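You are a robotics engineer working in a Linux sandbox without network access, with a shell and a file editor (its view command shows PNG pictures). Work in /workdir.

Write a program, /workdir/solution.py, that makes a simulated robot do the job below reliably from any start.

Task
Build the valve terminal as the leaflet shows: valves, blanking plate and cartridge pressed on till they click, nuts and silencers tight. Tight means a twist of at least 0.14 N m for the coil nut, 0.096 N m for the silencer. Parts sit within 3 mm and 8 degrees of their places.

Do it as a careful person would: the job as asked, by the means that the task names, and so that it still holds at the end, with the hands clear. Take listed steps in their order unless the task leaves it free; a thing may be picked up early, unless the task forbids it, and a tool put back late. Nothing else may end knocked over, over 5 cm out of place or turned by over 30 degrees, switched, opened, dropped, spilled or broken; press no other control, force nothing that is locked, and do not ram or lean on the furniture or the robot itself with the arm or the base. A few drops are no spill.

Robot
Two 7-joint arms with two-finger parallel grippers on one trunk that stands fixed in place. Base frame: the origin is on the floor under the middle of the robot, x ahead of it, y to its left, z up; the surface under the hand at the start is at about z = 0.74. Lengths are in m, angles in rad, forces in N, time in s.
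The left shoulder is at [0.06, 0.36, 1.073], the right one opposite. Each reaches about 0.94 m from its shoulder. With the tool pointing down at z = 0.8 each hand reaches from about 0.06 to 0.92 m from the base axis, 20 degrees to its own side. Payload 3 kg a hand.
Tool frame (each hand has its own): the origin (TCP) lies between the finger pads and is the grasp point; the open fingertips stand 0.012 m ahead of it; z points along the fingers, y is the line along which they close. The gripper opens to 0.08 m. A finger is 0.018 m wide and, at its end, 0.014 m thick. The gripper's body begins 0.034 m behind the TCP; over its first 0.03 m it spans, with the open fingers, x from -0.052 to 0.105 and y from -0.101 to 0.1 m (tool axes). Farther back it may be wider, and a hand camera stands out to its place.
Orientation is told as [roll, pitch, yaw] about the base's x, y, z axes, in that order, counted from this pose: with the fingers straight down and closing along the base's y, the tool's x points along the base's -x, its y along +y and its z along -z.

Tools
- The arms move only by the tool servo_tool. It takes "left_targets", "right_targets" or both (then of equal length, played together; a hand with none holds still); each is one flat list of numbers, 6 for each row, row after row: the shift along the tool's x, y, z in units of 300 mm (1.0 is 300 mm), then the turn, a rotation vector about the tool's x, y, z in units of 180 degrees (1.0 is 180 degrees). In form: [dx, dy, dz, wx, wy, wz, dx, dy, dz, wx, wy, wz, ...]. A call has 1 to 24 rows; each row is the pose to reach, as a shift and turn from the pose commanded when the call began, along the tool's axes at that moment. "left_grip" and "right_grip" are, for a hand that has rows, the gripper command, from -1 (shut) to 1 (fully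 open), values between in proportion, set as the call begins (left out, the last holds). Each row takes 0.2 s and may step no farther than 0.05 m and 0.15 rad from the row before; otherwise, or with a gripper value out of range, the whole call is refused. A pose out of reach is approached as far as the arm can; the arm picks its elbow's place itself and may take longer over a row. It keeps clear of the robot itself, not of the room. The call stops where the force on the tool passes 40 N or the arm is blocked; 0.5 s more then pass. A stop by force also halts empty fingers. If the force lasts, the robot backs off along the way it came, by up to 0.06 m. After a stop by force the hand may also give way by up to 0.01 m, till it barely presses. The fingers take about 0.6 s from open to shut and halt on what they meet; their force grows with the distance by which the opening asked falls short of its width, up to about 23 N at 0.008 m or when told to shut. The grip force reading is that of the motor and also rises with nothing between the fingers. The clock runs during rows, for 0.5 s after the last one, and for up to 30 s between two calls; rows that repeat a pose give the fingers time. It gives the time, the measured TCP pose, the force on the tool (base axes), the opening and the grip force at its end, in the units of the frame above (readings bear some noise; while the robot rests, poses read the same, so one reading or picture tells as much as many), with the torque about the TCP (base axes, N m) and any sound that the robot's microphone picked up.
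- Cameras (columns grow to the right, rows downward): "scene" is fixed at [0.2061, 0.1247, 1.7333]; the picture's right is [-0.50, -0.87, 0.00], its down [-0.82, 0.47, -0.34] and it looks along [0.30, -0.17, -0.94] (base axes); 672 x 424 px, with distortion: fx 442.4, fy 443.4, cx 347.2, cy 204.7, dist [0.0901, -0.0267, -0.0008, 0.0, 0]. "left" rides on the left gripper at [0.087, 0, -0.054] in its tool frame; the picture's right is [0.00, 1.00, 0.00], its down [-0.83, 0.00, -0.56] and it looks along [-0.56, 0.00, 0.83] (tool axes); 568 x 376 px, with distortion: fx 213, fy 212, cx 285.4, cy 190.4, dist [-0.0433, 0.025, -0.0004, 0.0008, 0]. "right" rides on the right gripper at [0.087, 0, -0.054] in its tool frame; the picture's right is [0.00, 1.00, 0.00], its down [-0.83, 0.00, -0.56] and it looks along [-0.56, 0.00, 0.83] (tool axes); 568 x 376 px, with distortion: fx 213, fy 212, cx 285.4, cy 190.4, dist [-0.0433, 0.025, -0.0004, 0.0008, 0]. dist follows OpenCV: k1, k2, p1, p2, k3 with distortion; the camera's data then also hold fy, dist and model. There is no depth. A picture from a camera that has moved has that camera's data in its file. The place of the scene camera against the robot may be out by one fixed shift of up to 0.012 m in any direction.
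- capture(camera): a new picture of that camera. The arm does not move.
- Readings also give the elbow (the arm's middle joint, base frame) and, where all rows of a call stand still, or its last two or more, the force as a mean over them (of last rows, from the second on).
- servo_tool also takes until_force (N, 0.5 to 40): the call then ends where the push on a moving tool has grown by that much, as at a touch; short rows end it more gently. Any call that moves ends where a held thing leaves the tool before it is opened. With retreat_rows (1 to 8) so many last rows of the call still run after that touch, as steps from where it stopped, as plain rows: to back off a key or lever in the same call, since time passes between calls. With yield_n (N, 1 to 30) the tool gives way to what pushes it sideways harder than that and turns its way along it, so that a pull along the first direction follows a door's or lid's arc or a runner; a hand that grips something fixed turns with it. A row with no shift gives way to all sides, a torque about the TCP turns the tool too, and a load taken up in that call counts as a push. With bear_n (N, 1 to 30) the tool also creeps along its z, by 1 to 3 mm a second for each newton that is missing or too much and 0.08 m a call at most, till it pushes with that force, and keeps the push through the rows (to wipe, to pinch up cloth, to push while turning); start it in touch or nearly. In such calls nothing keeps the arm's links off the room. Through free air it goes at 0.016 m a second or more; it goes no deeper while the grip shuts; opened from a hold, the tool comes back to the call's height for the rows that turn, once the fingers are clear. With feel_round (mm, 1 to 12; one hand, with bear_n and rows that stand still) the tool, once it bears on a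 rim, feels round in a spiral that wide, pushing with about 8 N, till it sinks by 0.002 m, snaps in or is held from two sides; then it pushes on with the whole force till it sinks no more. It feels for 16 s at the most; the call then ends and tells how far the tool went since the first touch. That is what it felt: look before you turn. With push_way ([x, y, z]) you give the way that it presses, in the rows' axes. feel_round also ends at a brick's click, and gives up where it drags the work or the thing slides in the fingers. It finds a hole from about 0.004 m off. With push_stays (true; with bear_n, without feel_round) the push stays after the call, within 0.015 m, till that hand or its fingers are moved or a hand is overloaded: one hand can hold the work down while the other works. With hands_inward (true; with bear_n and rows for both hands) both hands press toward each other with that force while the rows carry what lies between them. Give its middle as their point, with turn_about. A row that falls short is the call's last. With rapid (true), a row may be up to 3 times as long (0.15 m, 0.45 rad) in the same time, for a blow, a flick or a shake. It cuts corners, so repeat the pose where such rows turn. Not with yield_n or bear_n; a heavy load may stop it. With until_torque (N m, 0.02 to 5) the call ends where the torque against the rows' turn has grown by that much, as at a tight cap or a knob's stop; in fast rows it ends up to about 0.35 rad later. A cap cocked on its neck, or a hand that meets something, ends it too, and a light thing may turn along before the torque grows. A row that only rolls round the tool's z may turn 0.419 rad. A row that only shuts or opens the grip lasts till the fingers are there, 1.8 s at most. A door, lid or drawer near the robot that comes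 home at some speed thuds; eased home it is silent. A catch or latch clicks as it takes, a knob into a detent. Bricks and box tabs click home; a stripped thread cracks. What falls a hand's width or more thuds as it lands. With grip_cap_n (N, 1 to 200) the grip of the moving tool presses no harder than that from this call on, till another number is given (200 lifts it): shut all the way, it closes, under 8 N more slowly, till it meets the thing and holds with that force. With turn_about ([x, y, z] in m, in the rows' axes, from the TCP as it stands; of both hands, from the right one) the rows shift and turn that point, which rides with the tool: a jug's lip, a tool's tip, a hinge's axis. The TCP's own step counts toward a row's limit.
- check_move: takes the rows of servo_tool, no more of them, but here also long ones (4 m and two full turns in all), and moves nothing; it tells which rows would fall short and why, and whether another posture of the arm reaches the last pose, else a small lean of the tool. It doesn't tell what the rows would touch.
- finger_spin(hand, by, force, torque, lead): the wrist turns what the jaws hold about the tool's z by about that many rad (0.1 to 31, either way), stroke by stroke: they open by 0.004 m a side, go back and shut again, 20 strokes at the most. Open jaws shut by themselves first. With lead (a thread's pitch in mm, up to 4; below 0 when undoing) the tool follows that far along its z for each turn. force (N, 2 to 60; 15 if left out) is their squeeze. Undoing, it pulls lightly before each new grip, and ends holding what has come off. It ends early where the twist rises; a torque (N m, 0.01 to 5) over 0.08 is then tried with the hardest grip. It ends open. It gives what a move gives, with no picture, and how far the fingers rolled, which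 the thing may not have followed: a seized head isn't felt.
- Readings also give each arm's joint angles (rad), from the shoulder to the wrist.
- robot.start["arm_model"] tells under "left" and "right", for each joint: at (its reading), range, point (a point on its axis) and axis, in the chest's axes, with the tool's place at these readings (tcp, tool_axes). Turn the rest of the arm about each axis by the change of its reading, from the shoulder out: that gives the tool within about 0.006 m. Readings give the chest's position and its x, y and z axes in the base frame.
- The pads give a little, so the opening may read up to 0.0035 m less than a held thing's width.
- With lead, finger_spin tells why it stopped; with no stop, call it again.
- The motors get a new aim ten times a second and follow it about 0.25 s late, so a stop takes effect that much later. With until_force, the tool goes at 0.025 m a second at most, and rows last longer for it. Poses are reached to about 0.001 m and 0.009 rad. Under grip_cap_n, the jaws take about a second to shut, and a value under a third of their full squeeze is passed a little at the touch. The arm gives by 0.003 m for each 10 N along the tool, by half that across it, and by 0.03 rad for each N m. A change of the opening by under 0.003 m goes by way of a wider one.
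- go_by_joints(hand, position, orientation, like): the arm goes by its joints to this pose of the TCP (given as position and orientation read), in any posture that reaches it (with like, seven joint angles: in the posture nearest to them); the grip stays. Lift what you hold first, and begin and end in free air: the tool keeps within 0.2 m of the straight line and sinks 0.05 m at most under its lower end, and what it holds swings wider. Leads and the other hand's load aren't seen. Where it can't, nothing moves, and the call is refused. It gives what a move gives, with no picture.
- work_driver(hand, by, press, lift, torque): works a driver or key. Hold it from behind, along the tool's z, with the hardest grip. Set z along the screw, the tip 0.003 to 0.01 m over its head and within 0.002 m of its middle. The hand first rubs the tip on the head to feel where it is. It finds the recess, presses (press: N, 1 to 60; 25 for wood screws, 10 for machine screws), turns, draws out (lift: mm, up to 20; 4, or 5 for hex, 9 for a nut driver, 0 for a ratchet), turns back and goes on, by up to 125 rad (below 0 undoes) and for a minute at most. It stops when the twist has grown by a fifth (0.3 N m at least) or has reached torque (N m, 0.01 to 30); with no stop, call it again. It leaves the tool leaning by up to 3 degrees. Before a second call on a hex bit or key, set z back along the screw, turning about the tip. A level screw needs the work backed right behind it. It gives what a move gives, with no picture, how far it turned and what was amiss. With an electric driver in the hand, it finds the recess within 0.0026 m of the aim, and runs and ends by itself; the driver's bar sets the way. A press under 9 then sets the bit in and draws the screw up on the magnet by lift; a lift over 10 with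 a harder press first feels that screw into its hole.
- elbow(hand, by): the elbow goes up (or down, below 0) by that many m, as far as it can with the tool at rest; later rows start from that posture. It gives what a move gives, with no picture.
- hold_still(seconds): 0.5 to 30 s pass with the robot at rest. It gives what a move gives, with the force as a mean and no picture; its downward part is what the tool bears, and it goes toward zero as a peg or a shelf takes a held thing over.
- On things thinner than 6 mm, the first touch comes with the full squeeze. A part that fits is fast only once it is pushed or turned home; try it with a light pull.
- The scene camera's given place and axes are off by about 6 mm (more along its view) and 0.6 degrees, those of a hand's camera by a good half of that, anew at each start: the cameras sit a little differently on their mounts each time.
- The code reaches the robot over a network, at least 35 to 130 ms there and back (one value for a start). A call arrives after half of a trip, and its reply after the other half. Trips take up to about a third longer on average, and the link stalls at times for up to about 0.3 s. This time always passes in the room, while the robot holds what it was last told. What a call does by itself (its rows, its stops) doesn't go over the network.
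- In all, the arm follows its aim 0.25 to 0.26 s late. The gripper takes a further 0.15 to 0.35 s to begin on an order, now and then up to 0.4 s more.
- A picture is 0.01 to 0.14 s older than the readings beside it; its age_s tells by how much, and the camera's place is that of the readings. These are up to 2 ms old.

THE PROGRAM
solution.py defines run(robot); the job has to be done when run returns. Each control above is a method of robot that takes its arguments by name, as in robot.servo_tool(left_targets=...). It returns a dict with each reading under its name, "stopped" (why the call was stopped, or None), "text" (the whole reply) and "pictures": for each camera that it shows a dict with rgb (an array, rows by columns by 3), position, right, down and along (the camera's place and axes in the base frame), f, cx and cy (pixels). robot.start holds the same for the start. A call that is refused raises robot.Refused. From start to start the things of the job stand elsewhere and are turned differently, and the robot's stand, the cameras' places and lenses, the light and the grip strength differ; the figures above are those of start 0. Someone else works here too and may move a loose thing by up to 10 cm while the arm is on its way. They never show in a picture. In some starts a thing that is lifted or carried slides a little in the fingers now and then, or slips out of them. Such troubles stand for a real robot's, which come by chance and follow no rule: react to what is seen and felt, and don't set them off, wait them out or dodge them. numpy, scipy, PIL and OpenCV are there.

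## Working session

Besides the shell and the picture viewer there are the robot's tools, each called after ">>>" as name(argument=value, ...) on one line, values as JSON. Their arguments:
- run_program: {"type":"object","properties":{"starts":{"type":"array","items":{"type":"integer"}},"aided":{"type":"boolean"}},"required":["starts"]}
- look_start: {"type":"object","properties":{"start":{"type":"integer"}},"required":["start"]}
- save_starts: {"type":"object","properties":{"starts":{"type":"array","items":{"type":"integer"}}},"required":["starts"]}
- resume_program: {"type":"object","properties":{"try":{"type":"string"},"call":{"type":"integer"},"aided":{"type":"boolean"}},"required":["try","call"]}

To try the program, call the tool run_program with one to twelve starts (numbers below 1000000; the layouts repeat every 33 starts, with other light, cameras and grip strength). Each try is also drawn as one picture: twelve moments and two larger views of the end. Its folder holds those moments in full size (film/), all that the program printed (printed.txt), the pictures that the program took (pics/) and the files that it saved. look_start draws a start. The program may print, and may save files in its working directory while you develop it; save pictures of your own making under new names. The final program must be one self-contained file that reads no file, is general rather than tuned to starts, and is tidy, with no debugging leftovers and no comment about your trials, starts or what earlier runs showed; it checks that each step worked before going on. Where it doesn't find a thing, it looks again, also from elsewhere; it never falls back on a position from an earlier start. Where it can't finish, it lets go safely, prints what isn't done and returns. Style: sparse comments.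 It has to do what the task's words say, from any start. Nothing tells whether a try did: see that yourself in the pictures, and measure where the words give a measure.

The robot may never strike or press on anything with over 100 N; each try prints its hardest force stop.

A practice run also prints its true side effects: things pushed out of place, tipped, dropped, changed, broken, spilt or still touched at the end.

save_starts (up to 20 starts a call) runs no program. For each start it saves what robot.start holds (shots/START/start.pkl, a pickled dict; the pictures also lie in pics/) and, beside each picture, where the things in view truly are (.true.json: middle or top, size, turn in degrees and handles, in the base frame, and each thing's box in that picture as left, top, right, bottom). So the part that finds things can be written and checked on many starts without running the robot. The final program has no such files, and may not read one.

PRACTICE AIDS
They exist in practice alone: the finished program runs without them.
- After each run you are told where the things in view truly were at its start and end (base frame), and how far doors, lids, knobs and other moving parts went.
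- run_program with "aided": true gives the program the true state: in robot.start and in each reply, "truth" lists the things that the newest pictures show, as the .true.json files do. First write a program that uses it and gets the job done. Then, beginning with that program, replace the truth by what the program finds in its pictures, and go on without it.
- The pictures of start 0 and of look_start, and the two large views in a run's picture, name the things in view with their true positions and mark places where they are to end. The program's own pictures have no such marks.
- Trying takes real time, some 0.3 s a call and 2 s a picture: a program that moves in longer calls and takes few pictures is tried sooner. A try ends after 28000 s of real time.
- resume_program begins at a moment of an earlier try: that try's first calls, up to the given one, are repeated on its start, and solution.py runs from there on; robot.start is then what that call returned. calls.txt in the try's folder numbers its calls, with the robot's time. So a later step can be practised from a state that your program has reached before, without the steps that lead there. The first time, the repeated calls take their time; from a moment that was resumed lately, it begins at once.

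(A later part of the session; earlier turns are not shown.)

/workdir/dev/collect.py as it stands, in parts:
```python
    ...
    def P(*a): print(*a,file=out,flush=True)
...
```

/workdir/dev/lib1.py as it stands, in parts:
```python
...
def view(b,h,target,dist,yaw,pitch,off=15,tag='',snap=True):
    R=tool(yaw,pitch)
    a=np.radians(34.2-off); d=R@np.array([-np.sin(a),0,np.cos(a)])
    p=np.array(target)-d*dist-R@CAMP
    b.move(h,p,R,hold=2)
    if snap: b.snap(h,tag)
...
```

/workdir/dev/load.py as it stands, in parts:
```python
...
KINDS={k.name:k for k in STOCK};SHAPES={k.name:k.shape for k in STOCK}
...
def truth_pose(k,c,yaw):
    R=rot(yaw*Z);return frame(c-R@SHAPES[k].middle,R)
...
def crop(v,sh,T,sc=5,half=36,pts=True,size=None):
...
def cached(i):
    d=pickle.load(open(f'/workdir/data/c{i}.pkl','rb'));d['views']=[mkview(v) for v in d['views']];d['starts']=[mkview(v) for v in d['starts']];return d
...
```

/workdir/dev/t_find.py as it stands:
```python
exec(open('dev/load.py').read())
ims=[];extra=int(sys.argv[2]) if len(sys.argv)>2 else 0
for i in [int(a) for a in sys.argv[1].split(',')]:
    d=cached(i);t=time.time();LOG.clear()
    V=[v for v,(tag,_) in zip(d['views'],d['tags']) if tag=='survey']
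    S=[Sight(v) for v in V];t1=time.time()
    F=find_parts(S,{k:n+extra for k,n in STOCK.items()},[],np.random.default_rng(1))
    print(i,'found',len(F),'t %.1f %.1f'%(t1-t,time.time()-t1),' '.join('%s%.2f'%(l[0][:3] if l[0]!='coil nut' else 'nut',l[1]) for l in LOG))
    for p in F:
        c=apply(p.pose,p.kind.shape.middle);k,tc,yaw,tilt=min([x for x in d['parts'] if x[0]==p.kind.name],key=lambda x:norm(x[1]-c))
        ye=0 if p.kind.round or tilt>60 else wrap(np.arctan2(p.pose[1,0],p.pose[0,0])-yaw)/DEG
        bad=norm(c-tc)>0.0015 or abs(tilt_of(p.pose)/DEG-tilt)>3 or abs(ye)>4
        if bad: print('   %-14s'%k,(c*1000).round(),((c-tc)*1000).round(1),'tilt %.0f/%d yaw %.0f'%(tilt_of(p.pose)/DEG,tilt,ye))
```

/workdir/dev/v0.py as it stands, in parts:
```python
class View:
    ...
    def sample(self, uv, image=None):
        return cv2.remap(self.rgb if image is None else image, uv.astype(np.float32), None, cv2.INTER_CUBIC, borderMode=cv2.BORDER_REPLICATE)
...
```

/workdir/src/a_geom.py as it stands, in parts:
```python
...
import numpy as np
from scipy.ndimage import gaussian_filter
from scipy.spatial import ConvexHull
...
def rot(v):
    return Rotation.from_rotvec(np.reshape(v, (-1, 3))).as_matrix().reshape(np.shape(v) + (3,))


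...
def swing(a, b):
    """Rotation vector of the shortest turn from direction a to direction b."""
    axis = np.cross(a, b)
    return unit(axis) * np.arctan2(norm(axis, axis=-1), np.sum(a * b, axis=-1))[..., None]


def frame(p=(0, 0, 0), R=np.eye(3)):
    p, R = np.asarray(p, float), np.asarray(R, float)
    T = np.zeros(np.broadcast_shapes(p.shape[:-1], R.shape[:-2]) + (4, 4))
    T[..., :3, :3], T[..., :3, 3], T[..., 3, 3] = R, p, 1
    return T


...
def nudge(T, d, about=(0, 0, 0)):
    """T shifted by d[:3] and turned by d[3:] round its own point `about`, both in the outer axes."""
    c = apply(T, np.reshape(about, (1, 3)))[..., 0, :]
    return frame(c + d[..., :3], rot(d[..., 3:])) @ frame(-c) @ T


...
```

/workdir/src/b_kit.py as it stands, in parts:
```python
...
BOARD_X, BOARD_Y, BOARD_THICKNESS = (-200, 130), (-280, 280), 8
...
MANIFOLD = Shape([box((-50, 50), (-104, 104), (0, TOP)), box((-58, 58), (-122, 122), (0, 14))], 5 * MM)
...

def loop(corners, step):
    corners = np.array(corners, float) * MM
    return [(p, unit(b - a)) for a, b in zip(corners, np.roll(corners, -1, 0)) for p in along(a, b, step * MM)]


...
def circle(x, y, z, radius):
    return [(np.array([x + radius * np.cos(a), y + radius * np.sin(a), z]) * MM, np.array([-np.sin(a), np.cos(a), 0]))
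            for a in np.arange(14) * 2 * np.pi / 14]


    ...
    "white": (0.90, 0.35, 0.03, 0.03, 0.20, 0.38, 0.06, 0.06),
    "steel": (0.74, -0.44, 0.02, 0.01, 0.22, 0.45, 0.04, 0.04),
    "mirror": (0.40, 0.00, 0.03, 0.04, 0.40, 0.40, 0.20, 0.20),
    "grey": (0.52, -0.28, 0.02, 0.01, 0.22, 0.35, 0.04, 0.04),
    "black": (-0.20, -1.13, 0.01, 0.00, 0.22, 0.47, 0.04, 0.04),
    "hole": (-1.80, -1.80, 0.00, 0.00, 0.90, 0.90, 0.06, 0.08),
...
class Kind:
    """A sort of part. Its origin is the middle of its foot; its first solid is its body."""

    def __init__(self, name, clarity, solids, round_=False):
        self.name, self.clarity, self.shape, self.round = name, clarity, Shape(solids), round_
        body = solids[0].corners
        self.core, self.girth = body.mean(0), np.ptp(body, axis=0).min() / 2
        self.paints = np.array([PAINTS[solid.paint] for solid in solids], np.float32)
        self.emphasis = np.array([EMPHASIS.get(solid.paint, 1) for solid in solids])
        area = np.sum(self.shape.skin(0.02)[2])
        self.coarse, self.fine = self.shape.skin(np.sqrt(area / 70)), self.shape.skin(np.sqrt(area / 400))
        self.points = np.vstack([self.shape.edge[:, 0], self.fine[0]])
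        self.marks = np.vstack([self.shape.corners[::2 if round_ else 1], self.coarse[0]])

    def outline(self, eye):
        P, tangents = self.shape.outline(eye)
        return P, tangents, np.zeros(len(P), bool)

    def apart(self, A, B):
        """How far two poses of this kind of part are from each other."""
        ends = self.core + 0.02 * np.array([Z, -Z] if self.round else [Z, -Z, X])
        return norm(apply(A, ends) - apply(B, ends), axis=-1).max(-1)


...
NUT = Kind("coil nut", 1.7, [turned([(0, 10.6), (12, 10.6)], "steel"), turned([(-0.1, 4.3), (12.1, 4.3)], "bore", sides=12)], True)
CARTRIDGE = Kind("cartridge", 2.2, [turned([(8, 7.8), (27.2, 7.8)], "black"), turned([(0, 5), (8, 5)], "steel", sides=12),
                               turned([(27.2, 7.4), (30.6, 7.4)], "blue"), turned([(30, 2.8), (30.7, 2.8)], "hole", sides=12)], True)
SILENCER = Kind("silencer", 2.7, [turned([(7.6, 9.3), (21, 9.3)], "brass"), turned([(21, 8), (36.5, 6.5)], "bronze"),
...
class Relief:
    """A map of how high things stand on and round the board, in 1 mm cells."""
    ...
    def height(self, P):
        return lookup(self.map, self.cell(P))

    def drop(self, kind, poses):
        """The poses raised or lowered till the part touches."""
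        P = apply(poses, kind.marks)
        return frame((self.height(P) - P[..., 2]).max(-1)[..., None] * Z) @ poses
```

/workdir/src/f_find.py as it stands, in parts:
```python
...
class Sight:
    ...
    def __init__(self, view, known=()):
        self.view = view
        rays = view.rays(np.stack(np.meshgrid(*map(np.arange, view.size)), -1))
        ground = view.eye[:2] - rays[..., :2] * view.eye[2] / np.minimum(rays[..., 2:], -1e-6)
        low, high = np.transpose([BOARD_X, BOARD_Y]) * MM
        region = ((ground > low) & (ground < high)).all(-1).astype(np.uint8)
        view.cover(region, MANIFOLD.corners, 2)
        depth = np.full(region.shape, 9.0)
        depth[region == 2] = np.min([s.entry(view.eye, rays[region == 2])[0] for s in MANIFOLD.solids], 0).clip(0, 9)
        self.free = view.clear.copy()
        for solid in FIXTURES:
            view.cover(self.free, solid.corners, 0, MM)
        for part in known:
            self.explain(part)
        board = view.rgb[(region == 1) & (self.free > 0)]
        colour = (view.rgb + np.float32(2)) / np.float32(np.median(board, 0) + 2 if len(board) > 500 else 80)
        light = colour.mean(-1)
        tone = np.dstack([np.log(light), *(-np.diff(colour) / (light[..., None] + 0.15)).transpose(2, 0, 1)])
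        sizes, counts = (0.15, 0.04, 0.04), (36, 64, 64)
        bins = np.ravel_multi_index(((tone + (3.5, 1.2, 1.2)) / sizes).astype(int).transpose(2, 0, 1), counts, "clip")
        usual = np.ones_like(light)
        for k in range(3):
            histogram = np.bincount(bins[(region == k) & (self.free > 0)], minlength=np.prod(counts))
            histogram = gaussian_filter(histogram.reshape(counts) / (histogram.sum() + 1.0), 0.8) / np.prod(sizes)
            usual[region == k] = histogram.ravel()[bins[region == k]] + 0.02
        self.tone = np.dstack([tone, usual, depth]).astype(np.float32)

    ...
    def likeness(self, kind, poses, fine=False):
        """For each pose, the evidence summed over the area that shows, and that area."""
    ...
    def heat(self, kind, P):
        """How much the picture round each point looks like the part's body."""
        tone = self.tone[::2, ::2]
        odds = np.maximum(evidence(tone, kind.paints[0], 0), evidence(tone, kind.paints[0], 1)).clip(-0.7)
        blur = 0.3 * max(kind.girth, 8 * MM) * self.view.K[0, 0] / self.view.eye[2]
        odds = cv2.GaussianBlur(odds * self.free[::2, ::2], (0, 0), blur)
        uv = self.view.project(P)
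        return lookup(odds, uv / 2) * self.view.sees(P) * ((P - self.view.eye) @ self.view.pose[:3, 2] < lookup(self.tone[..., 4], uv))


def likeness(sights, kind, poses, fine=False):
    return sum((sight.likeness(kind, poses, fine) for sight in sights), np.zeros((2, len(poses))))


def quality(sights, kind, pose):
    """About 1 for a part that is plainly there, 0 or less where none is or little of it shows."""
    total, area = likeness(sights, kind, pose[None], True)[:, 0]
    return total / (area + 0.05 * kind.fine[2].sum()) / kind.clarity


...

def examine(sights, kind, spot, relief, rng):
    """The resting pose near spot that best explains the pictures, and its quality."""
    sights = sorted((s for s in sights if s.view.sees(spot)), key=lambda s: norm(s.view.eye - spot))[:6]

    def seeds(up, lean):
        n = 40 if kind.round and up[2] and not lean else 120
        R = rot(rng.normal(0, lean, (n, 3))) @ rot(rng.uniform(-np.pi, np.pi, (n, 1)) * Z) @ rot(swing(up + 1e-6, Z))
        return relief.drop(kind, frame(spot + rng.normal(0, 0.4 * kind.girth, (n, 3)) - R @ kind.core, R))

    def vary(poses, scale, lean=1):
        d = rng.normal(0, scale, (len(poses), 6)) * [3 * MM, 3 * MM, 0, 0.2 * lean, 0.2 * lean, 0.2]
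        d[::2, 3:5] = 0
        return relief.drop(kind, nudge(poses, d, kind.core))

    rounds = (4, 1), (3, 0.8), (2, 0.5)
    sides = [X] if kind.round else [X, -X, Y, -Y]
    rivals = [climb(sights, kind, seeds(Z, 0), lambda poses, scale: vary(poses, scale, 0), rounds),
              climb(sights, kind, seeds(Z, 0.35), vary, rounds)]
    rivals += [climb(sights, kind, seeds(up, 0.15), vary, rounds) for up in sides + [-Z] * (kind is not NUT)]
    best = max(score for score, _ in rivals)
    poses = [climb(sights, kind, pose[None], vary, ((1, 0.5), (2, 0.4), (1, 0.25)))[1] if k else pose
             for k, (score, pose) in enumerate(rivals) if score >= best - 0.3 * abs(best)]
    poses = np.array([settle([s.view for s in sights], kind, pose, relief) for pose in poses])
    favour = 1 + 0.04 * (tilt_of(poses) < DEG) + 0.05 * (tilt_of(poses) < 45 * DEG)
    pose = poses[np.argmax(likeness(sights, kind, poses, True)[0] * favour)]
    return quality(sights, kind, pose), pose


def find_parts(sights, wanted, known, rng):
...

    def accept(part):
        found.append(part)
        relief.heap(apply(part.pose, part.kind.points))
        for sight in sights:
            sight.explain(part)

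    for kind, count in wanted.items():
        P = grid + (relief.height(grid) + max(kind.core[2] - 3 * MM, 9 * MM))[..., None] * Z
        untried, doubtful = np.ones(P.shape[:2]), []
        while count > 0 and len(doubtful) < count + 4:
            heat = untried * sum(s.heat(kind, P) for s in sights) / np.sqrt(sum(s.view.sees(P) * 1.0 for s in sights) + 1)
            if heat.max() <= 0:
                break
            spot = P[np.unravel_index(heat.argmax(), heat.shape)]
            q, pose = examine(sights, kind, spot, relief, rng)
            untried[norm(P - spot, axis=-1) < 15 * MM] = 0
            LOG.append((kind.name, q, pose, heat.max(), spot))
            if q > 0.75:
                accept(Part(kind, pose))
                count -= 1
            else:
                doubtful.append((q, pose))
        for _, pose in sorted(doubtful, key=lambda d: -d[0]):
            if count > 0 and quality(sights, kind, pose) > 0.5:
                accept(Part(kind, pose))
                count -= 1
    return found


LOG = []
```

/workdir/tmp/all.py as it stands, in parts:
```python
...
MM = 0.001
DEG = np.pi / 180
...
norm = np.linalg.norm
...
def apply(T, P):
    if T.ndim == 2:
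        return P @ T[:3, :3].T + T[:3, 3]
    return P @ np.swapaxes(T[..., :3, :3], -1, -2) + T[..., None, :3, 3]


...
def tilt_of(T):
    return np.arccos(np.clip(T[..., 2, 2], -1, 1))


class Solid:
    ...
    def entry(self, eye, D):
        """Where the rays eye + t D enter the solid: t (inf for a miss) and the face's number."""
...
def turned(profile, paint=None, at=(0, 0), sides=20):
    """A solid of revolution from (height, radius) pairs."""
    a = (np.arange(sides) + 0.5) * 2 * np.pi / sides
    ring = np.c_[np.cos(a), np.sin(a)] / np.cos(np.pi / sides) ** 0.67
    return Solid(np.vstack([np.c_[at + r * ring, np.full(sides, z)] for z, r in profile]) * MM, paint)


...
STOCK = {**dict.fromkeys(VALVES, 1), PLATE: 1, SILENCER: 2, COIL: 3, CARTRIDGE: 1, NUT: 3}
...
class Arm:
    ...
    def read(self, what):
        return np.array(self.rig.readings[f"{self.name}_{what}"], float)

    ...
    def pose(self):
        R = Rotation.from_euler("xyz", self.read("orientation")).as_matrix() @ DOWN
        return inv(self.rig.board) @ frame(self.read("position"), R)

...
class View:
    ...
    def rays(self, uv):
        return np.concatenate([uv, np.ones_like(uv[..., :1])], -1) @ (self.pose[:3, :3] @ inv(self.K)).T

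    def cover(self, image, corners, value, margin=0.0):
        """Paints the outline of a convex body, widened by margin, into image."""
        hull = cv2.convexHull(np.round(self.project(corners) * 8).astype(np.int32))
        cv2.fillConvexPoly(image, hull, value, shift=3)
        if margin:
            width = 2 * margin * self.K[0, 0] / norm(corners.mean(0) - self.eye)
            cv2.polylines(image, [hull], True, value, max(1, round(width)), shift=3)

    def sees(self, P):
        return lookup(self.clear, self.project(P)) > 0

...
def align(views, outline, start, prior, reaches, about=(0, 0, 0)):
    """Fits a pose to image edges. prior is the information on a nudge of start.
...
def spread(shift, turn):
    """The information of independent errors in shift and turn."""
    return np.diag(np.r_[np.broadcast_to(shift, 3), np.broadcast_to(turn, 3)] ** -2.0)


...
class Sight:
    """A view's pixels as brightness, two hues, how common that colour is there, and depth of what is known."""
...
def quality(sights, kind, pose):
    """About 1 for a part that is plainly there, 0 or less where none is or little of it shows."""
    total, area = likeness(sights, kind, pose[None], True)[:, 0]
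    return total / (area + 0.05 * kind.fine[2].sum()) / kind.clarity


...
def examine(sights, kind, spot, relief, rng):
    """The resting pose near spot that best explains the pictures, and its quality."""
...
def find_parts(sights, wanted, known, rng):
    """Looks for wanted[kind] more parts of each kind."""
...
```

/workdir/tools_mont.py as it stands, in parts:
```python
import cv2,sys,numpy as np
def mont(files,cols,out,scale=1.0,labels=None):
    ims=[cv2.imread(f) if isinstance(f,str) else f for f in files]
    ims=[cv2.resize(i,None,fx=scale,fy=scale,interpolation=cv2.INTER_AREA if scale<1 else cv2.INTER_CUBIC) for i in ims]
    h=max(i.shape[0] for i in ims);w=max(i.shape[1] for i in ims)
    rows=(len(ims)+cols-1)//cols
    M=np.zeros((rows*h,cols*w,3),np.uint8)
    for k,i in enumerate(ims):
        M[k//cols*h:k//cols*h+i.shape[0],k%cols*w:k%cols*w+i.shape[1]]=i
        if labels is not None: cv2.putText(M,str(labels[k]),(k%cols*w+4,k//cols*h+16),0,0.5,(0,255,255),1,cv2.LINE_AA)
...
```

```bash
cd /workdir && cat > dev/t_bad.py <<'EOF'
exec(open('dev/load.py').read())
ims=[];lab=[];rng=np.random.default_rng(0)
for i,name in ((1,'green valve'),(1,'coil nut'),(4,'blanking plate'),(4,'cartridge'),(5,'cartridge'),(5,'coil nut'),(8,'silencer'),(19,'coil nut'),(0,'coil nut'),(6,'coil nut')):
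    d=cached(i);V=[v for v,(tag,_) in zip(d['views'],d['tags']) if tag=='survey'];S=[Sight(v) for v in V];kind=KINDS[name];R=[]
    for k,c,yaw,tilt in d['parts']:
        if k==name:
            T=truth_pose(k,c,yaw);q,p=examine(S,kind,c,Relief(),rng);R.append((q,c,tilt,T,p))
    q,c,tilt,T,p=min(R,key=lambda r:r[0]);print(i,name,[round(float(r[0]),2) for r in R],(c*1000).round(),tilt,'%.0f'%(tilt_of(p)/DEG),((apply(p,kind.shape.middle)-c)*1000).round(1))
    for s in S:
        if s.view.sees(c):
            ims.append(crop(s.view,kind.shape,p,size=200,pts=False));lab.append('%d q%.2f'%(i,quality([s],kind,p)))
    while len(ims)%9: ims.append(0*ims[0]);lab.append('')
mont(ims,9,'tmp/m.png',1,lab)
EOF
python dev/t_bad.py
```

```text
1 green valve [0.69] [-206.  291.   29.] 14 13 [ 0.5  0.2 -0.2]
1 coil nut [1.07, 1.09, 0.21] [-80. 297.  -2.] 0 0 [ 0.2 -0.  -0. ]
4 blanking plate [0.95] [-211.  196.    6.] 14 13 [ 0.3  0.1 -0.5]
4 cartridge [0.41] [-226.  -76.    8.] 0 0 [-0.1 -0.6 -0.7]
5 cartridge [0.51] [-214.  -89.    8.] 0 0 [ 0.2  0.1 -0.7]
5 coil nut [1.07, 0.3, 0.86] [-213.  177.   -2.] 0 0 [ 0.1 -0.2 -0. ]
8 silencer [0.71, 0.9] [-222.  293.   11.] 0 0 [ 0.5 -0.8 -0.8]
19 coil nut [0.46, 0.71, 0.67] [-207.  -56.    3.] 33 37 [ 0.3 -0.4 -0.7]
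0 coil nut [0.94, 1.04, 0.79] [ 98. 120.   6.] 0 0 [-0.  -0.1 -0. ]
6 coil nut [1.22, 1.04, 0.56] [118. 101.   6.] 0 0 [-0.  -0.1 -0. ]
```

View /workdir/tmp/m.png

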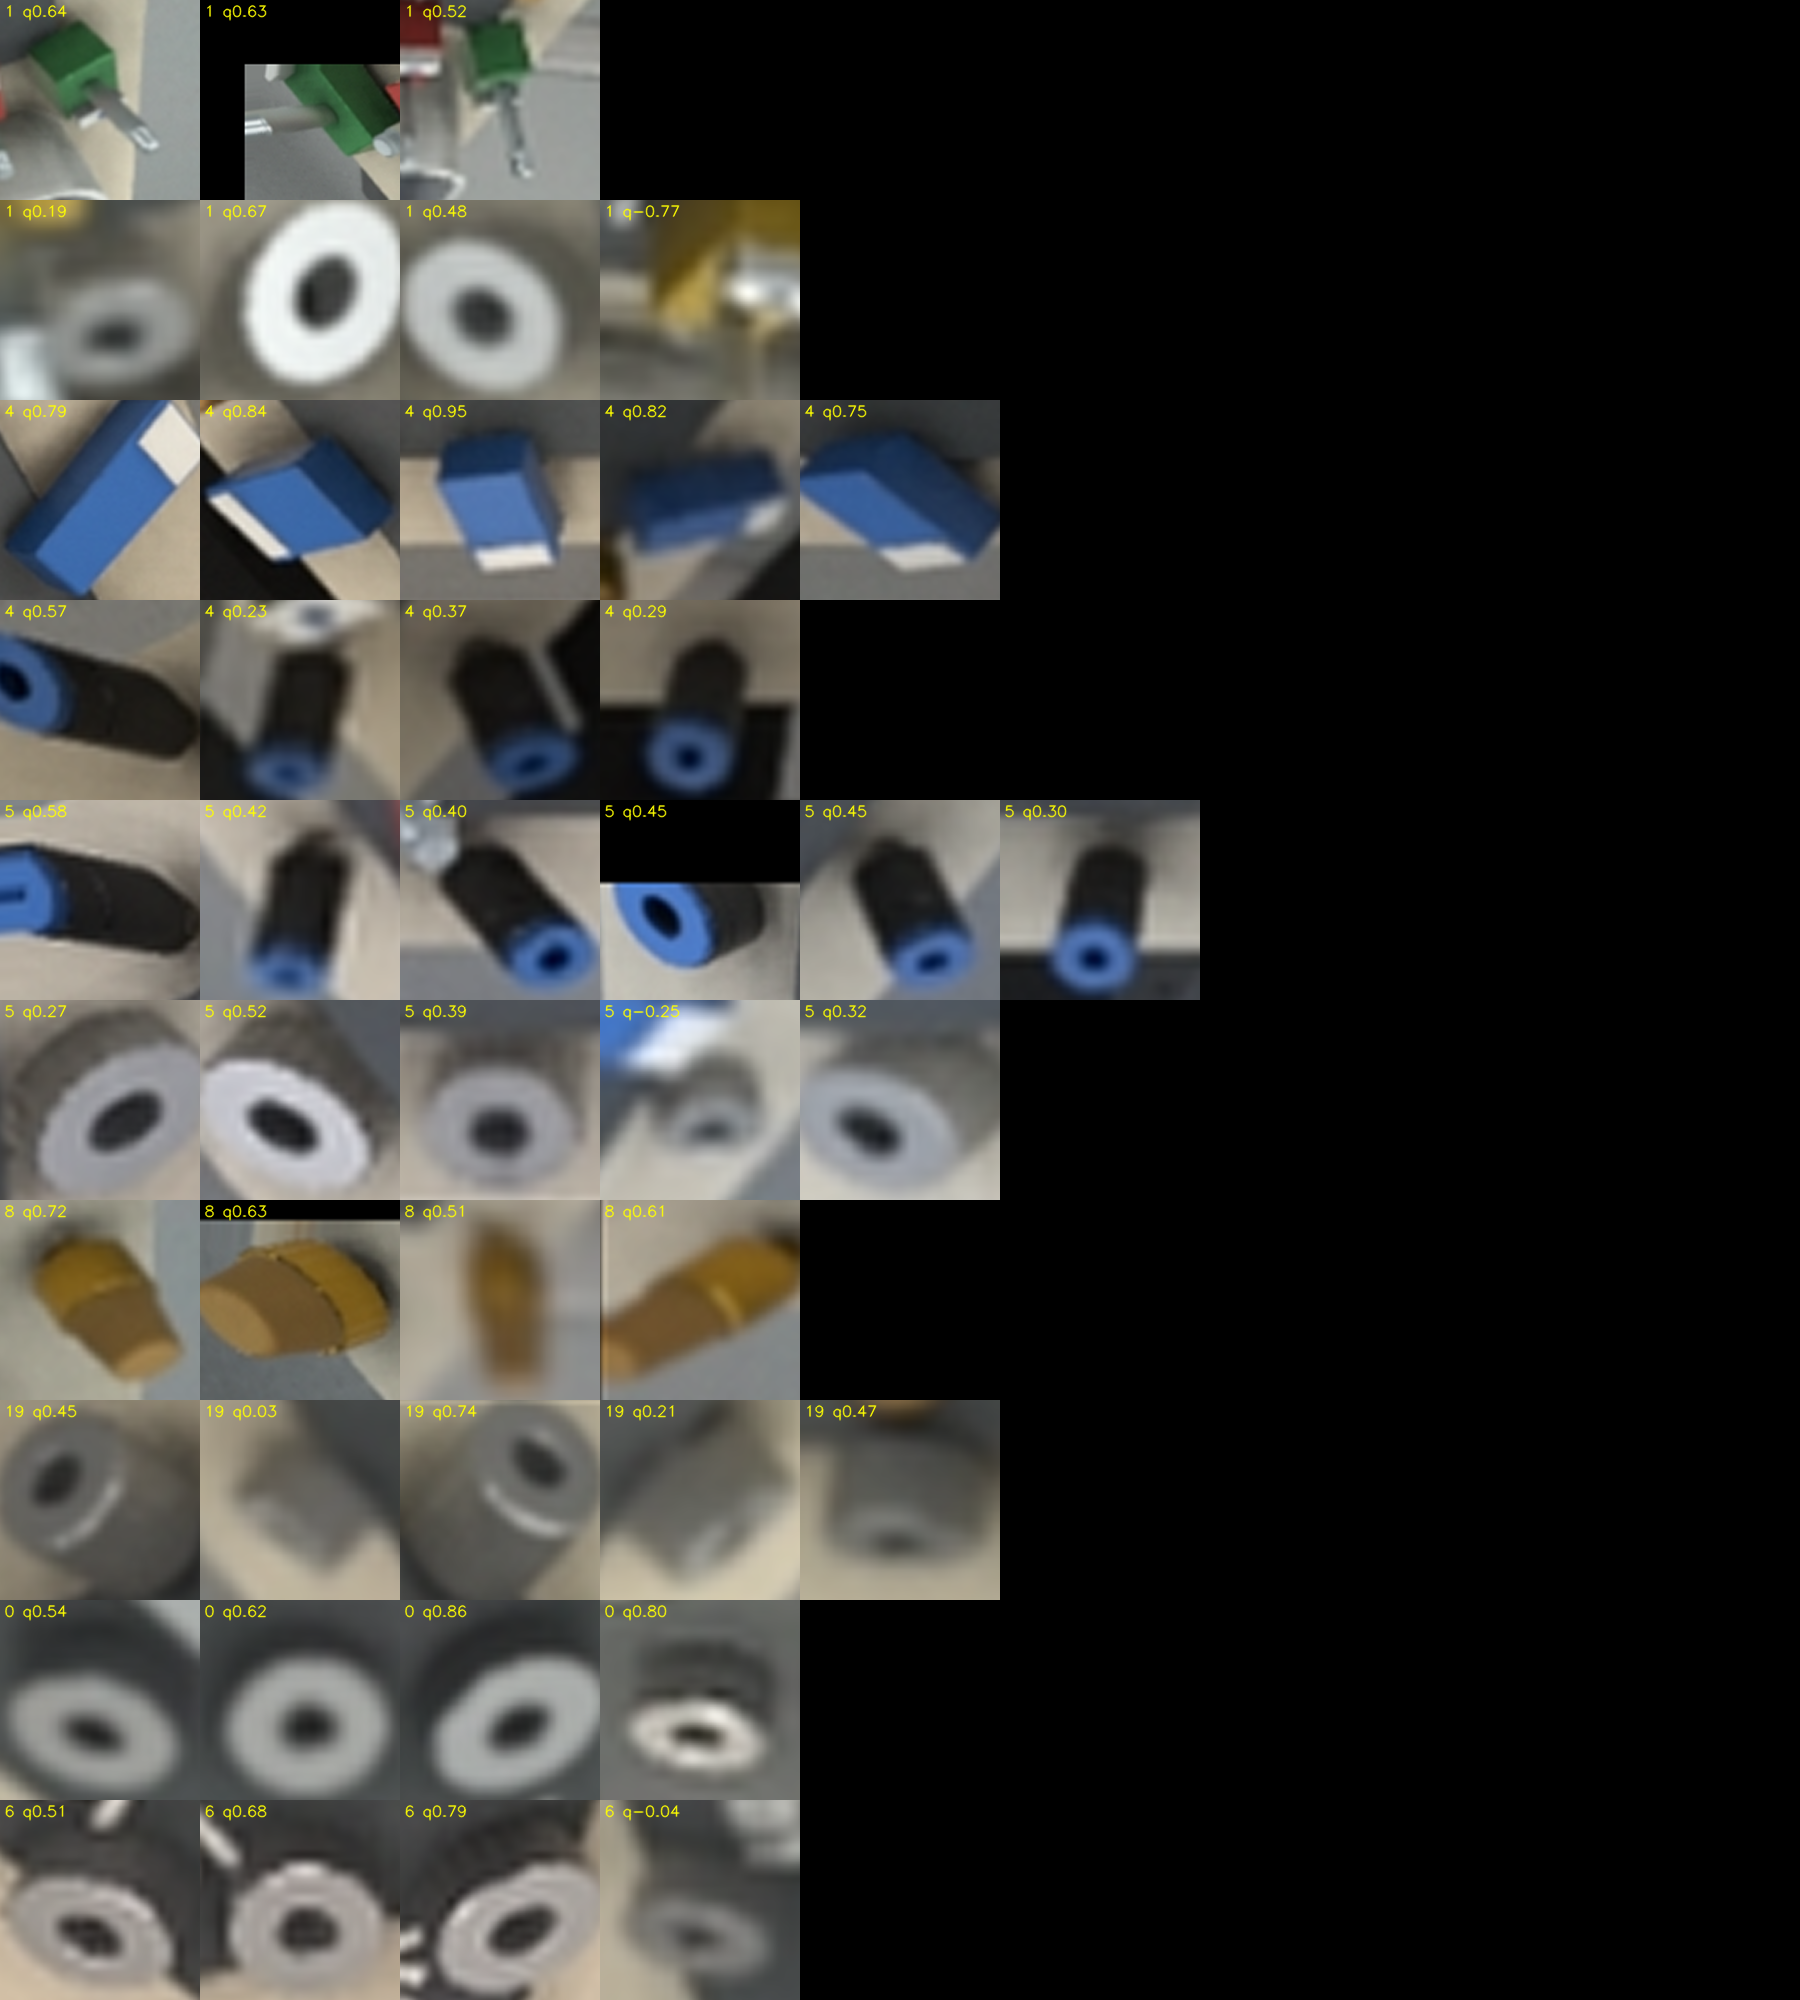

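```bash
cd /workdir && python - <<'EOF'
s=open('src/f_find.py').read()
s=s.replace('''        low, high = np.transpose([BOARD_X, BOARD_Y]) * MM
        region = ((ground > low) & (ground < high)).all(-1).astype(np.uint8)
        view.cover(region, MANIFOLD.corners, 2)
        depth = np.full(region.shape, 9.0)
        depth[region == 2] = np.min([s.entry(view.eye, rays[region == 2])[0] for s in MANIFOLD.solids], 0).clip(0, 9)
''','''        region = np.digitize(off_board(ground), (0, 30 * MM)).astype(np.uint8)
        view.cover(region, MANIFOLD.corners, 3)
        depth = np.full(region.shape, 9.0)
        depth[region == 3] = np.min([s.entry(view.eye, rays[region == 3])[0] for s in MANIFOLD.solids], 0).clip(0, 9)
''').replace("view.rgb[(region == 1) &","view.rgb[(region == 0) &").replace("for k in range(3):\n            histogram","for k in range(4):\n            histogram")
s=s.replace('''def examine(sights, kind, spot, relief, rng):
    """The resting pose near spot that best explains the pictures, and its quality."""
    sights = sorted((s for s in sights if s.view.sees(spot)), key=lambda s: norm(s.view.eye - spot))[:6]
''','''def nearest(sights, spot, count=6):
    return sorted((s for s in sights if s.view.sees(spot)), key=lambda s: norm(s.view.eye - spot))[:count]


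def examine(sights, kind, spot, relief, rng, again=2):
    """The resting pose near spot that best explains the pictures, and its quality."""
    every, sights = sights, nearest(sights, spot)
''')
s=s.replace('''    best = max(score for score, _ in rivals)
''','''    best, leader = max(rivals, key=lambda rival: rival[0])
    if again and best > 0 and norm((apply(leader, kind.core) - spot)[:2]) > 0.5 * kind.girth:
        return examine(every, kind, apply(leader, kind.core), relief, rng, again - 1)
''')
s=s.replace('''            LOG.append((kind.name, q, pose, heat.max(), spot))
''','''            LOG.append((kind.name, q, pose, heat.max(), spot, align([s.view for s in nearest(sights, spot)], kind.outline, pose, spread(1e-5, 1e-4), (1.5,))[2]))
''')
s=s.replace("untried, doubtful = np.ones(P.shape[:2]), []","untried, doubtful = 1 / (1 + (off_board(P) / 0.04).clip(0) ** 4), []")
open('src/f_find.py','w').write(s)
s=open('src/b_kit.py').read()
s=s.replace('''def loop(''','''def off_board(P):
    """How far points lie outside the board's rim."""
    low, high = np.transpose([BOARD_X, BOARD_Y]) * MM
    return np.maximum(low - P[..., :2], P[..., :2] - high).max(-1)


def loop(''')
s=s.replace('"steel": (0.74, -0.44, 0.02, 0.01, 0.22, 0.45, 0.04, 0.04)','"steel": (0.70, -0.30, 0.03, 0.03, 0.28, 0.50, 0.04, 0.05)')
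open('src/b_kit.py','w').write(s)
s=open('dev/t_find.py').read()
s=s.replace("""' '.join('%s%.2f'%(l[0][:3] if l[0]!='coil nut' else 'nut',l[1]) for l in LOG))""","""' '.join('%s%s%.2f/%.2f'%(l[0][:3] if l[0]!='coil nut' else 'nut','+' if min(norm(x[1]-apply(l[2],KINDS[l[0]].shape.middle)) for x in d['parts'] if x[0]==l[0])<.004 else '-',l[1],l[5]) for l in LOG if l[1]>.3 and (l[1]<.9 or l[5]<.4)))""")
open('dev/t_find.py','w').write(s)
EOF
export OMP_NUM_THREADS=1; python dev/t_find.py 0,3,6,7 1 > tmp/a.txt & python dev/t_find.py 1,4,5,8,19 1; wait; cat tmp/a.txt
```

```text
1 found 13 t 1.0 29.7 gre-0.51/0.28 gre-0.60/0.46 gre+0.51/0.46 gre+0.43/0.40 gre-0.50/0.30 gre-0.49/0.28 bla-0.40/0.19 bla-0.35/0.20 car+0.88/0.51
   green valve    [-209.  299.   24.] [-2.7  7.9 -5. ] tilt 12/14 yaw 2
4 found 12 t 0.8 36.2 gre+0.85/0.59 bla+0.80/0.59 sil+0.89/0.48 coi-0.34/0.15 car-0.31/0.14 car-0.31/0.19 car-0.36/0.17 car-0.36/0.16 car-0.33/0.12 car-0.33/0.18 nut+0.81/0.58 nut+0.68/0.53 nut-0.30/0.41
5 found 13 t 0.8 30.8 yel+0.72/0.55 yel-0.59/0.35 yel-0.59/0.34 yel+0.72/0.55 yel-0.56/0.31 bla-0.34/0.21 car+0.61/0.51 nut+0.81/0.52 nut-0.45/0.19
8 found 13 t 0.7 37.7 sil+0.84/0.44 sil+0.54/0.51 sil-0.61/0.42 sil+0.54/0.51 sil+0.51/0.50 sil+0.54/0.51 sil+0.56/0.41 coi+1.19/0.32 car+0.81/0.50 nut-0.32/0.27 nut-0.31/0.34 nut-0.31/0.34
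   silencer       [-225.  301.    5.] [-2.9  8.2 -5.8] tilt 69/0 yaw 0
19 found 13 t 1.0 45.7 red+0.54/0.51 red+0.50/0.31 red+0.54/0.51 red-0.38/0.24 red-0.33/0.18 red+0.54/0.51 gre+0.85/0.49 sil+0.68/0.47 sil+0.68/0.47 sil+0.66/0.47 sil+0.67/0.46 sil+0.68/0.47 sil+0.67/0.47 coi+1.18/0.38 coi+1.19/0.39 coi+1.14/0.34 car+0.81/0.50 nut-0.32/0.35 nut-0.30/0.33 nut-0.34/0.35 nut+0.50/0.48 nut+0.58/0.50 nut+0.51/0.52
   coil nut       [-207.  -56.    2.] [ 0.3 -0.4 -0.6] tilt 37/33 yaw 0
0 found 14 t 0.9 29.1 bla+0.75/0.55 coi+0.51/0.23 car-0.30/0.15 car-0.35/0.19 car-0.34/0.14 car-0.31/0.16 nut+0.89/0.58 nut+0.64/0.55 nut-0.74/0.19 nut-0.79/0.16
   blanking plate [ 50. 287.   7.] [ 0.3 -0.2 -0.4] tilt 16/19 yaw 3
   coil nut       [ 56. 328.   5.] [-42.1 208.4  -1.3] tilt 69/0 yaw 0
   coil nut       [ 27. 324.   6.] [-70.6 203.9  -0.4] tilt 109/0 yaw 0
3 found 13 t 0.7 27.0 bla-0.30/0.20 coi+1.11/0.36 coi+0.98/0.39 car+0.90/0.41 nut+0.84/0.53
   coil           [-233.  -60.    4.] [-0.8 -0.5 -1.2] tilt 91/90 yaw 0
6 found 13 t 0.9 32.8 yel+0.73/0.53 yel+0.77/0.53 gre+0.88/0.61 sil+0.73/0.50 sil+0.73/0.50 sil+0.73/0.51 sil+0.73/0.51 coi+1.17/0.39 car+0.87/0.46 nut+0.84/0.58 nut+0.66/0.53
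7 found 13 t 0.8 35.7 bla-0.37/0.17 bla-0.34/0.16 coi+1.19/0.40 car+0.86/0.49 car-0.32/0.17 nut+0.80/0.61 nut-0.30/0.23
```

```bash
cd /workdir && python - <<'EOF'
s=open('src/f_find.py').read()
s=s.replace('''            histogram = np.bincount(bins[(region == k) & (self.free > 0)], minlength=np.prod(counts))
''','''            sample = (region == k) & (self.free > 0)
            if k != 2 and sample.any():
                sample[sample] = norm(tone[sample, 1:] - np.median(tone[sample, 1:], 0), axis=1) < 0.08
            histogram = np.bincount(bins[sample], minlength=np.prod(counts))
''').replace("histogram.ravel()[bins[region == k]] + 0.02","histogram.ravel()[bins[region == k]] + 0.05")
s=s.replace('''    total, area = likeness(sights, kind, pose[None], True)[:, 0]
    return total / (area + 0.05 * kind.fine[2].sum()) / kind.clarity
''','''    sights = nearest(sights, apply(pose, kind.core))
    total, area = likeness(sights, kind, pose[None], True)[:, 0]
    edges = align([s.view for s in sights], kind.outline, pose, spread(1e-5, 1e-4), (1.5,), kind.core)[2]
    return total / (area + 0.05 * kind.fine[2].sum()) / kind.clarity * np.clip((edges - 0.1) / 0.3, 0, 1)
''')
s=s.replace('''        P = grid + (relief.height(grid) + max(kind.core[2] - 3 * MM, 9 * MM))[..., None] * Z
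''','''        P = np.array([grid + (relief.height(grid) + z)[..., None] * Z for z in (kind.core[2] + 0.3 * kind.girth, kind.girth)])
''').replace("untried[norm(P - spot, axis=-1) < 15 * MM] = 0","untried[np.minimum(*(norm((P - p)[..., :2], axis=-1) for p in (spot, apply(pose, kind.core)))) < 15 * MM] = 0")
s=s.replace("0.3 * max(kind.girth, 8 * MM) *","0.3 * kind.girth *")
open('src/f_find.py','w').write(s)
s=open('src/b_kit.py').read()
s=s.replace("body.mean(0), np.ptp(body, axis=0).min() / 2","body.mean(0), max(np.ptp(body, axis=0).min() / 2, 8 * MM)")
s=s.replace('''[turned([(8, 7.8), (27.2, 7.8)], "black"), turned([(0, 5), (8, 5)], "steel", sides=12),
                               turned([(27.2, 7.4), (30.6, 7.4)], "blue"),''','''[turned([(27.2, 7.4), (30.6, 7.4)], "blue"), turned([(8, 7.8), (27.2, 7.8)], "black"),
                                    turned([(0, 5), (8, 5)], "black", sides=12),''').replace("its first solid is its body","its first solid is the one that catches the eye")
open('src/b_kit.py','w').write(s)
EOF
export OMP_NUM_THREADS=1; python dev/t_find.py 0,3,6,7 1 > tmp/a.txt & python dev/t_find.py 1,4,5,8,19 1; wait; cat tmp/a.txt
```

```text
1 found 13 t 1.4 36.9 gre-0.57/0.30 gre-0.66/0.29 gre-0.93/0.36
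   green valve    [-184.  299.    6.] [ 21.6   7.6 -22.9] tilt 86/14 yaw -2
4 found 12 t 1.2 38.0 nut+0.76/0.58 nut+0.66/0.53 nut-0.33/0.43
5 found 13 t 1.0 32.2 car+0.59/0.51 nut+0.77/0.52
8 found 13 t 0.9 30.9 sil+0.85/0.51 coi+1.07/0.37 car+0.84/0.49 nut+0.89/0.43
19 found 12 t 1.0 29.8 red+0.86/0.51 coi+1.10/0.39 coi+1.08/0.38 coi+0.90/0.34 car+0.87/0.50 nut+0.49/0.49 nut+0.55/0.50
   coil nut       [-207.  -56.    2.] [ 0.3 -0.5 -0.7] tilt 37/33 yaw 0
0 found 13 t 1.3 34.3 nut+0.83/0.58 nut+0.90/0.54 nut+0.60/0.54
   blanking plate [ 50. 287.   7.] [ 0.3 -0.2 -0.4] tilt 16/19 yaw 2
3 found 13 t 1.4 31.7 coi+0.96/0.36 coi+0.95/0.39 nut+0.79/0.52
   coil           [-233.  -60.    4.] [-0.8 -0.6 -1.2] tilt 90/90 yaw 0
6 found 13 t 1.2 30.3 coi+1.23/0.39 nut+0.87/0.58 nut+0.62/0.53
7 found 13 t 0.9 34.7 car+0.88/0.47 nut+0.82/0.62
```

```bash
cd /workdir && cat > dev/t_dbg.py <<'EOF'
exec(open('dev/load.py').read())
rng=np.random.default_rng(0);ims=[]
for i,name in ((1,'green valve'),(4,'cartridge'),(19,'coil nut')):
    d=cached(i);V=[v for v,(tag,_) in zip(d['views'],d['tags']) if tag=='survey'];S=[Sight(v) for v in V];kind=KINDS[name]
    w={}
    for k,n in STOCK.items():
        if k is kind: break
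        w[k]=n
    F=find_parts(S,w,[],rng);relief=Relief(F)
    xs, ys = np.arange(BOARD_X[0] - 70, BOARD_X[1] + 50, 3) * MM, np.arange(BOARD_Y[0] - 80, BOARD_Y[1] + 81, 3) * MM
    grid = np.stack(np.broadcast_arrays(xs[:, None], ys, 0), -1)
    P = np.array([grid + (relief.height(grid) + z)[..., None] * Z for z in (kind.core[2] + 0.3 * kind.girth, kind.girth)])
    heat=(sum(s.heat(kind, P) for s in S) / np.sqrt(sum(s.view.sees(P) * 1.0 for s in S) + 1)).max(0)
    im=cv2.applyColorMap(np.clip(heat*40+60,0,255).astype(np.uint8),cv2.COLORMAP_INFERNO);im=cv2.resize(im,None,fx=3,fy=3)
    for k,c,yaw,tilt in d['parts']:
        if k==name:
            cv2.circle(im,(int((c[1]-ys[0])*1000),int((c[0]-xs[0])*1000)),18,(0,255,0),1)
            for dd in ([0,0,0],[.004,0,0],[0,.005,0]):
                q,p=examine(S,kind,c+dd,relief,rng);print(i,name,(c*1000).round(),'q%.2f'%q,'%.0f/%d'%(tilt_of(p)/DEG,tilt),((apply(p,kind.shape.middle)-c)*1000).round(1),likeness(nearest(S,c),kind,p[None],True)[:,0]*1e3)
    ims.append(im[::-1,::-1].copy())
mont(ims,2,'tmp/m.png')
EOF
python dev/t_dbg.py
```

```text
1 green valve [-206.  291.   29.] q0.76 13/14 [ 0.5  0.2 -0.1] [6.405 3.886]
1 green valve [-206.  291.   29.] q0.76 13/14 [ 0.5  0.2 -0.2] [6.414 3.887]
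1 green valve [-206.  291.   29.] q0.51 15/14 [-2.2 -0.  -3. ] [5.749 3.513]
4 cartridge [-226.  -76.    8.] q0.34 0/0 [-0.1 -0.7 -0.7] [1.34  1.683]
4 cartridge [-226.  -76.    8.] q0.33 0/0 [-0.1 -0.7 -0.7] [1.304 1.689]
4 cartridge [-226.  -76.    8.] q0.34 0/0 [-0.  -0.6 -0.7] [1.313 1.688]
19 coil nut [-207.  -56.    3.] q1.09 37/33 [ 0.3 -0.4 -0.7] [3.404 1.768]
19 coil nut [-207.  -56.    3.] q1.02 31/33 [ 0.7 -0.4 -0.7] [3.414 1.897]
19 coil nut [-207.  -56.    3.] q1.07 37/33 [ 0.3 -0.4 -0.7] [3.344 1.759]
19 coil nut [112. 129.   6.] q0.57 0/0 [-0.4  0.  -0. ] [1.835 1.819]
19 coil nut [112. 129.   6.] q0.56 0/0 [-0.4  0.  -0. ] [1.798 1.813]
19 coil nut [112. 129.   6.] q0.55 0/0 [-0.4  0.  -0. ] [1.769 1.817]
19 coil nut [100. -86.   6.] q0.48 0/0 [-0.1  0.2 -0. ] [1.793 2.103]
19 coil nut [100. -86.   6.] q0.50 0/0 [-0.1  0.2 -0. ] [1.851 2.118]
19 coil nut [100. -86.   6.] q0.48 0/0 [-0.1  0.3 -0. ] [1.79  2.115]
```

View /workdir/tmp/m.png

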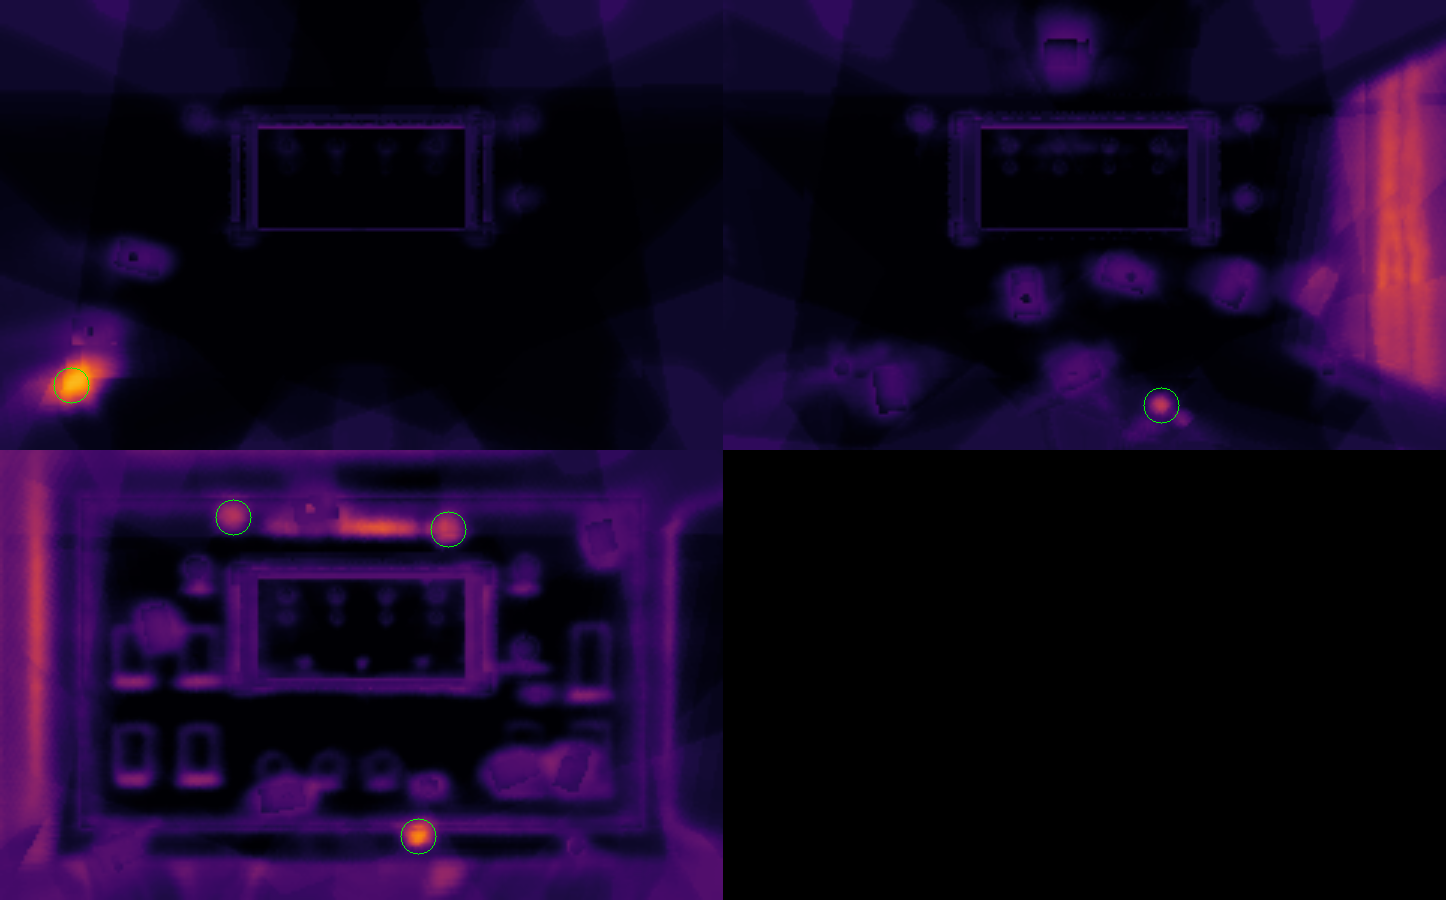

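```bash
cd /workdir && python - <<'EOF'
s=open('src/f_find.py').read()
a=s.index('        region = np.digitize');b=s.index('        self.free = view.clear.copy()')
s=s[:a]+'''        outside = off_board(ground)
        region = np.uint8(np.select([outside.max(-1) < 0, outside.max(-1) < 30 * MM], [0, 1], 3 + outside.argmax(-1)))
        view.cover(region, MANIFOLD.corners, 2)
        depth = np.full(region.shape, 9.0)
        depth[region == 2] = np.min([s.entry(view.eye, rays[region == 2])[0] for s in MANIFOLD.solids], 0).clip(0, 9)
'''+s[b:]
s=s.replace("for k in range(4):\n            sample","for k in np.unique(region):\n            sample").replace("if k != 2 and sample.any()","if k < 3 and sample.any()")
s=s.replace('''        n = 40 if kind.round and up[2] and not lean else 120
        R = rot(rng.normal(0, lean, (n, 3))) @ rot(rng.uniform(-np.pi, np.pi, (n, 1)) * Z) @ rot(swing(up + 1e-6, Z))
        return relief.drop(kind, frame(spot + rng.normal(0, 0.4 * kind.girth, (n, 3)) - R @ kind.core, R))
''','''        n = 60 if kind.round and up[2] else 200 if up[2] > 0 else 120
        R = rot(rng.uniform(-np.pi, np.pi, (n, 1)) * Z) @ rot(swing(up + 1e-6, Z))
        poses = frame(spot + rng.normal(0, 0.4 * kind.girth, (n, 3)) - R @ kind.core, R)
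        turn = (relief.slope(kind, poses) * rng.uniform(0.5, 1.5, (n, 1)) + rng.normal(0, 0.1, (n, 3))) * lean
        return relief.drop(kind, nudge(poses, np.c_[0 * turn, turn], kind.core))
''').replace("seeds(Z, 0.35)","seeds(Z, 1)").replace("seeds(up, 0.15)","seeds(up, 1)")
s=s.replace('''            heat = untried * sum(s.heat(kind, P) for s in sights) / np.sqrt(sum(s.view.sees(P) * 1.0 for s in sights) + 1)
''','''            heat = (sum(s.heat(kind, P) for s in sights) / np.sqrt(sum(s.view.sees(P) * 1.0 for s in sights) + 1)).clip(0)
            heat = untried * (heat - np.maximum(grey_opening(heat, (1, 21, 1)), grey_opening(heat, (1, 1, 21))))
''').replace("(off_board(P) / 0.04)","(off_board(P).max(-1) / 0.05)").replace("q > 0.75","q > 0.7").replace("pose) > 0.5:","pose) > 0.4:")
open('src/f_find.py','w').write(s)
s=open('src/b_kit.py').read()
s=s.replace('''    """How far points lie outside the board's rim."""''','''    """How far points lie beyond each of the board's four sides."""''').replace("return np.maximum(low - P[..., :2], P[..., :2] - high).max(-1)","return np.concatenate([low - P[..., :2], P[..., :2] - high], -1)")
s=s.replace('"black": (-0.20, -1.13, 0.01, 0.00, 0.22, 0.47, 0.04, 0.04)','"black": (-0.20, -1.13, 0.02, 0.02, 0.24, 0.47, 0.045, 0.055)')
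s+='''
    def slope(self, kind, poses):
        """The turn that lays each pose along the ground beneath it."""
        P = apply(poses, kind.marks)
        h, xy = self.height(P), P[..., :2] - P[..., :2].mean(-2, keepdims=True)
        h = np.minimum(h - h.min(-1, keepdims=True), 14 * MM)
        rise = (np.linalg.pinv(xy) @ h[..., None])[..., 0]
        return np.cross(np.c_[rise, np.zeros(len(P))], Z)
'''
open('src/b_kit.py','w').write(s)
EOF
sed -i 's/^from scipy.ndimage import gaussian_filter/from scipy.ndimage import gaussian_filter, grey_opening/' src/a_geom.py
export OMP_NUM_THREADS=1; python dev/t_find.py 0,3,6,7 0 > tmp/a.txt & python dev/t_find.py 1,4,5,8,19 0; wait; cat tmp/a.txt
```

```text
1 found 13 t 1.5 16.0 gre-0.71/0.34 coi+0.87/0.43 coi+0.86/0.46 car+0.87/0.52
   green valve    [-184.  293.   10.] [ 21.5   2.5 -18.7] tilt 83/14 yaw 8
4 found 13 t 1.2 16.1 car+0.52/0.47 nut+0.78/0.59 nut+0.64/0.53
5 found 13 t 1.6 13.5 car+0.77/0.51 nut+0.79/0.53
8 found 13 t 1.3 13.8 sil+0.76/0.51 coi+0.95/0.36 car+0.82/0.50
19 found 13 t 1.4 16.2 red+0.86/0.51 coi+0.88/0.35 coi+0.97/0.39 coi+0.95/0.38 car+0.85/0.51 nut+0.50/0.49 nut+0.57/0.50
   coil nut       [-207.  -56.    2.] [ 0.3 -0.5 -0.7] tilt 37/33 yaw 0
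0 found 13 t 1.3 16.3 coi+0.89/0.48 nut+0.85/0.58 nut+0.61/0.55
   blanking plate [ 50. 287.   7.] [ 0.3 -0.2 -0.4] tilt 16/19 yaw 2
3 found 13 t 1.3 14.8 coi+0.88/0.36 coi+0.83/0.43 coi+0.87/0.39 nut+0.81/0.52
6 found 13 t 1.2 18.5 coi+0.79/0.45 car+0.87/0.46 nut+0.85/0.58 nut+0.65/0.53
7 found 13 t 1.7 18.1 coi+1.11/0.40 car+0.85/0.48 nut+0.78/0.61
```

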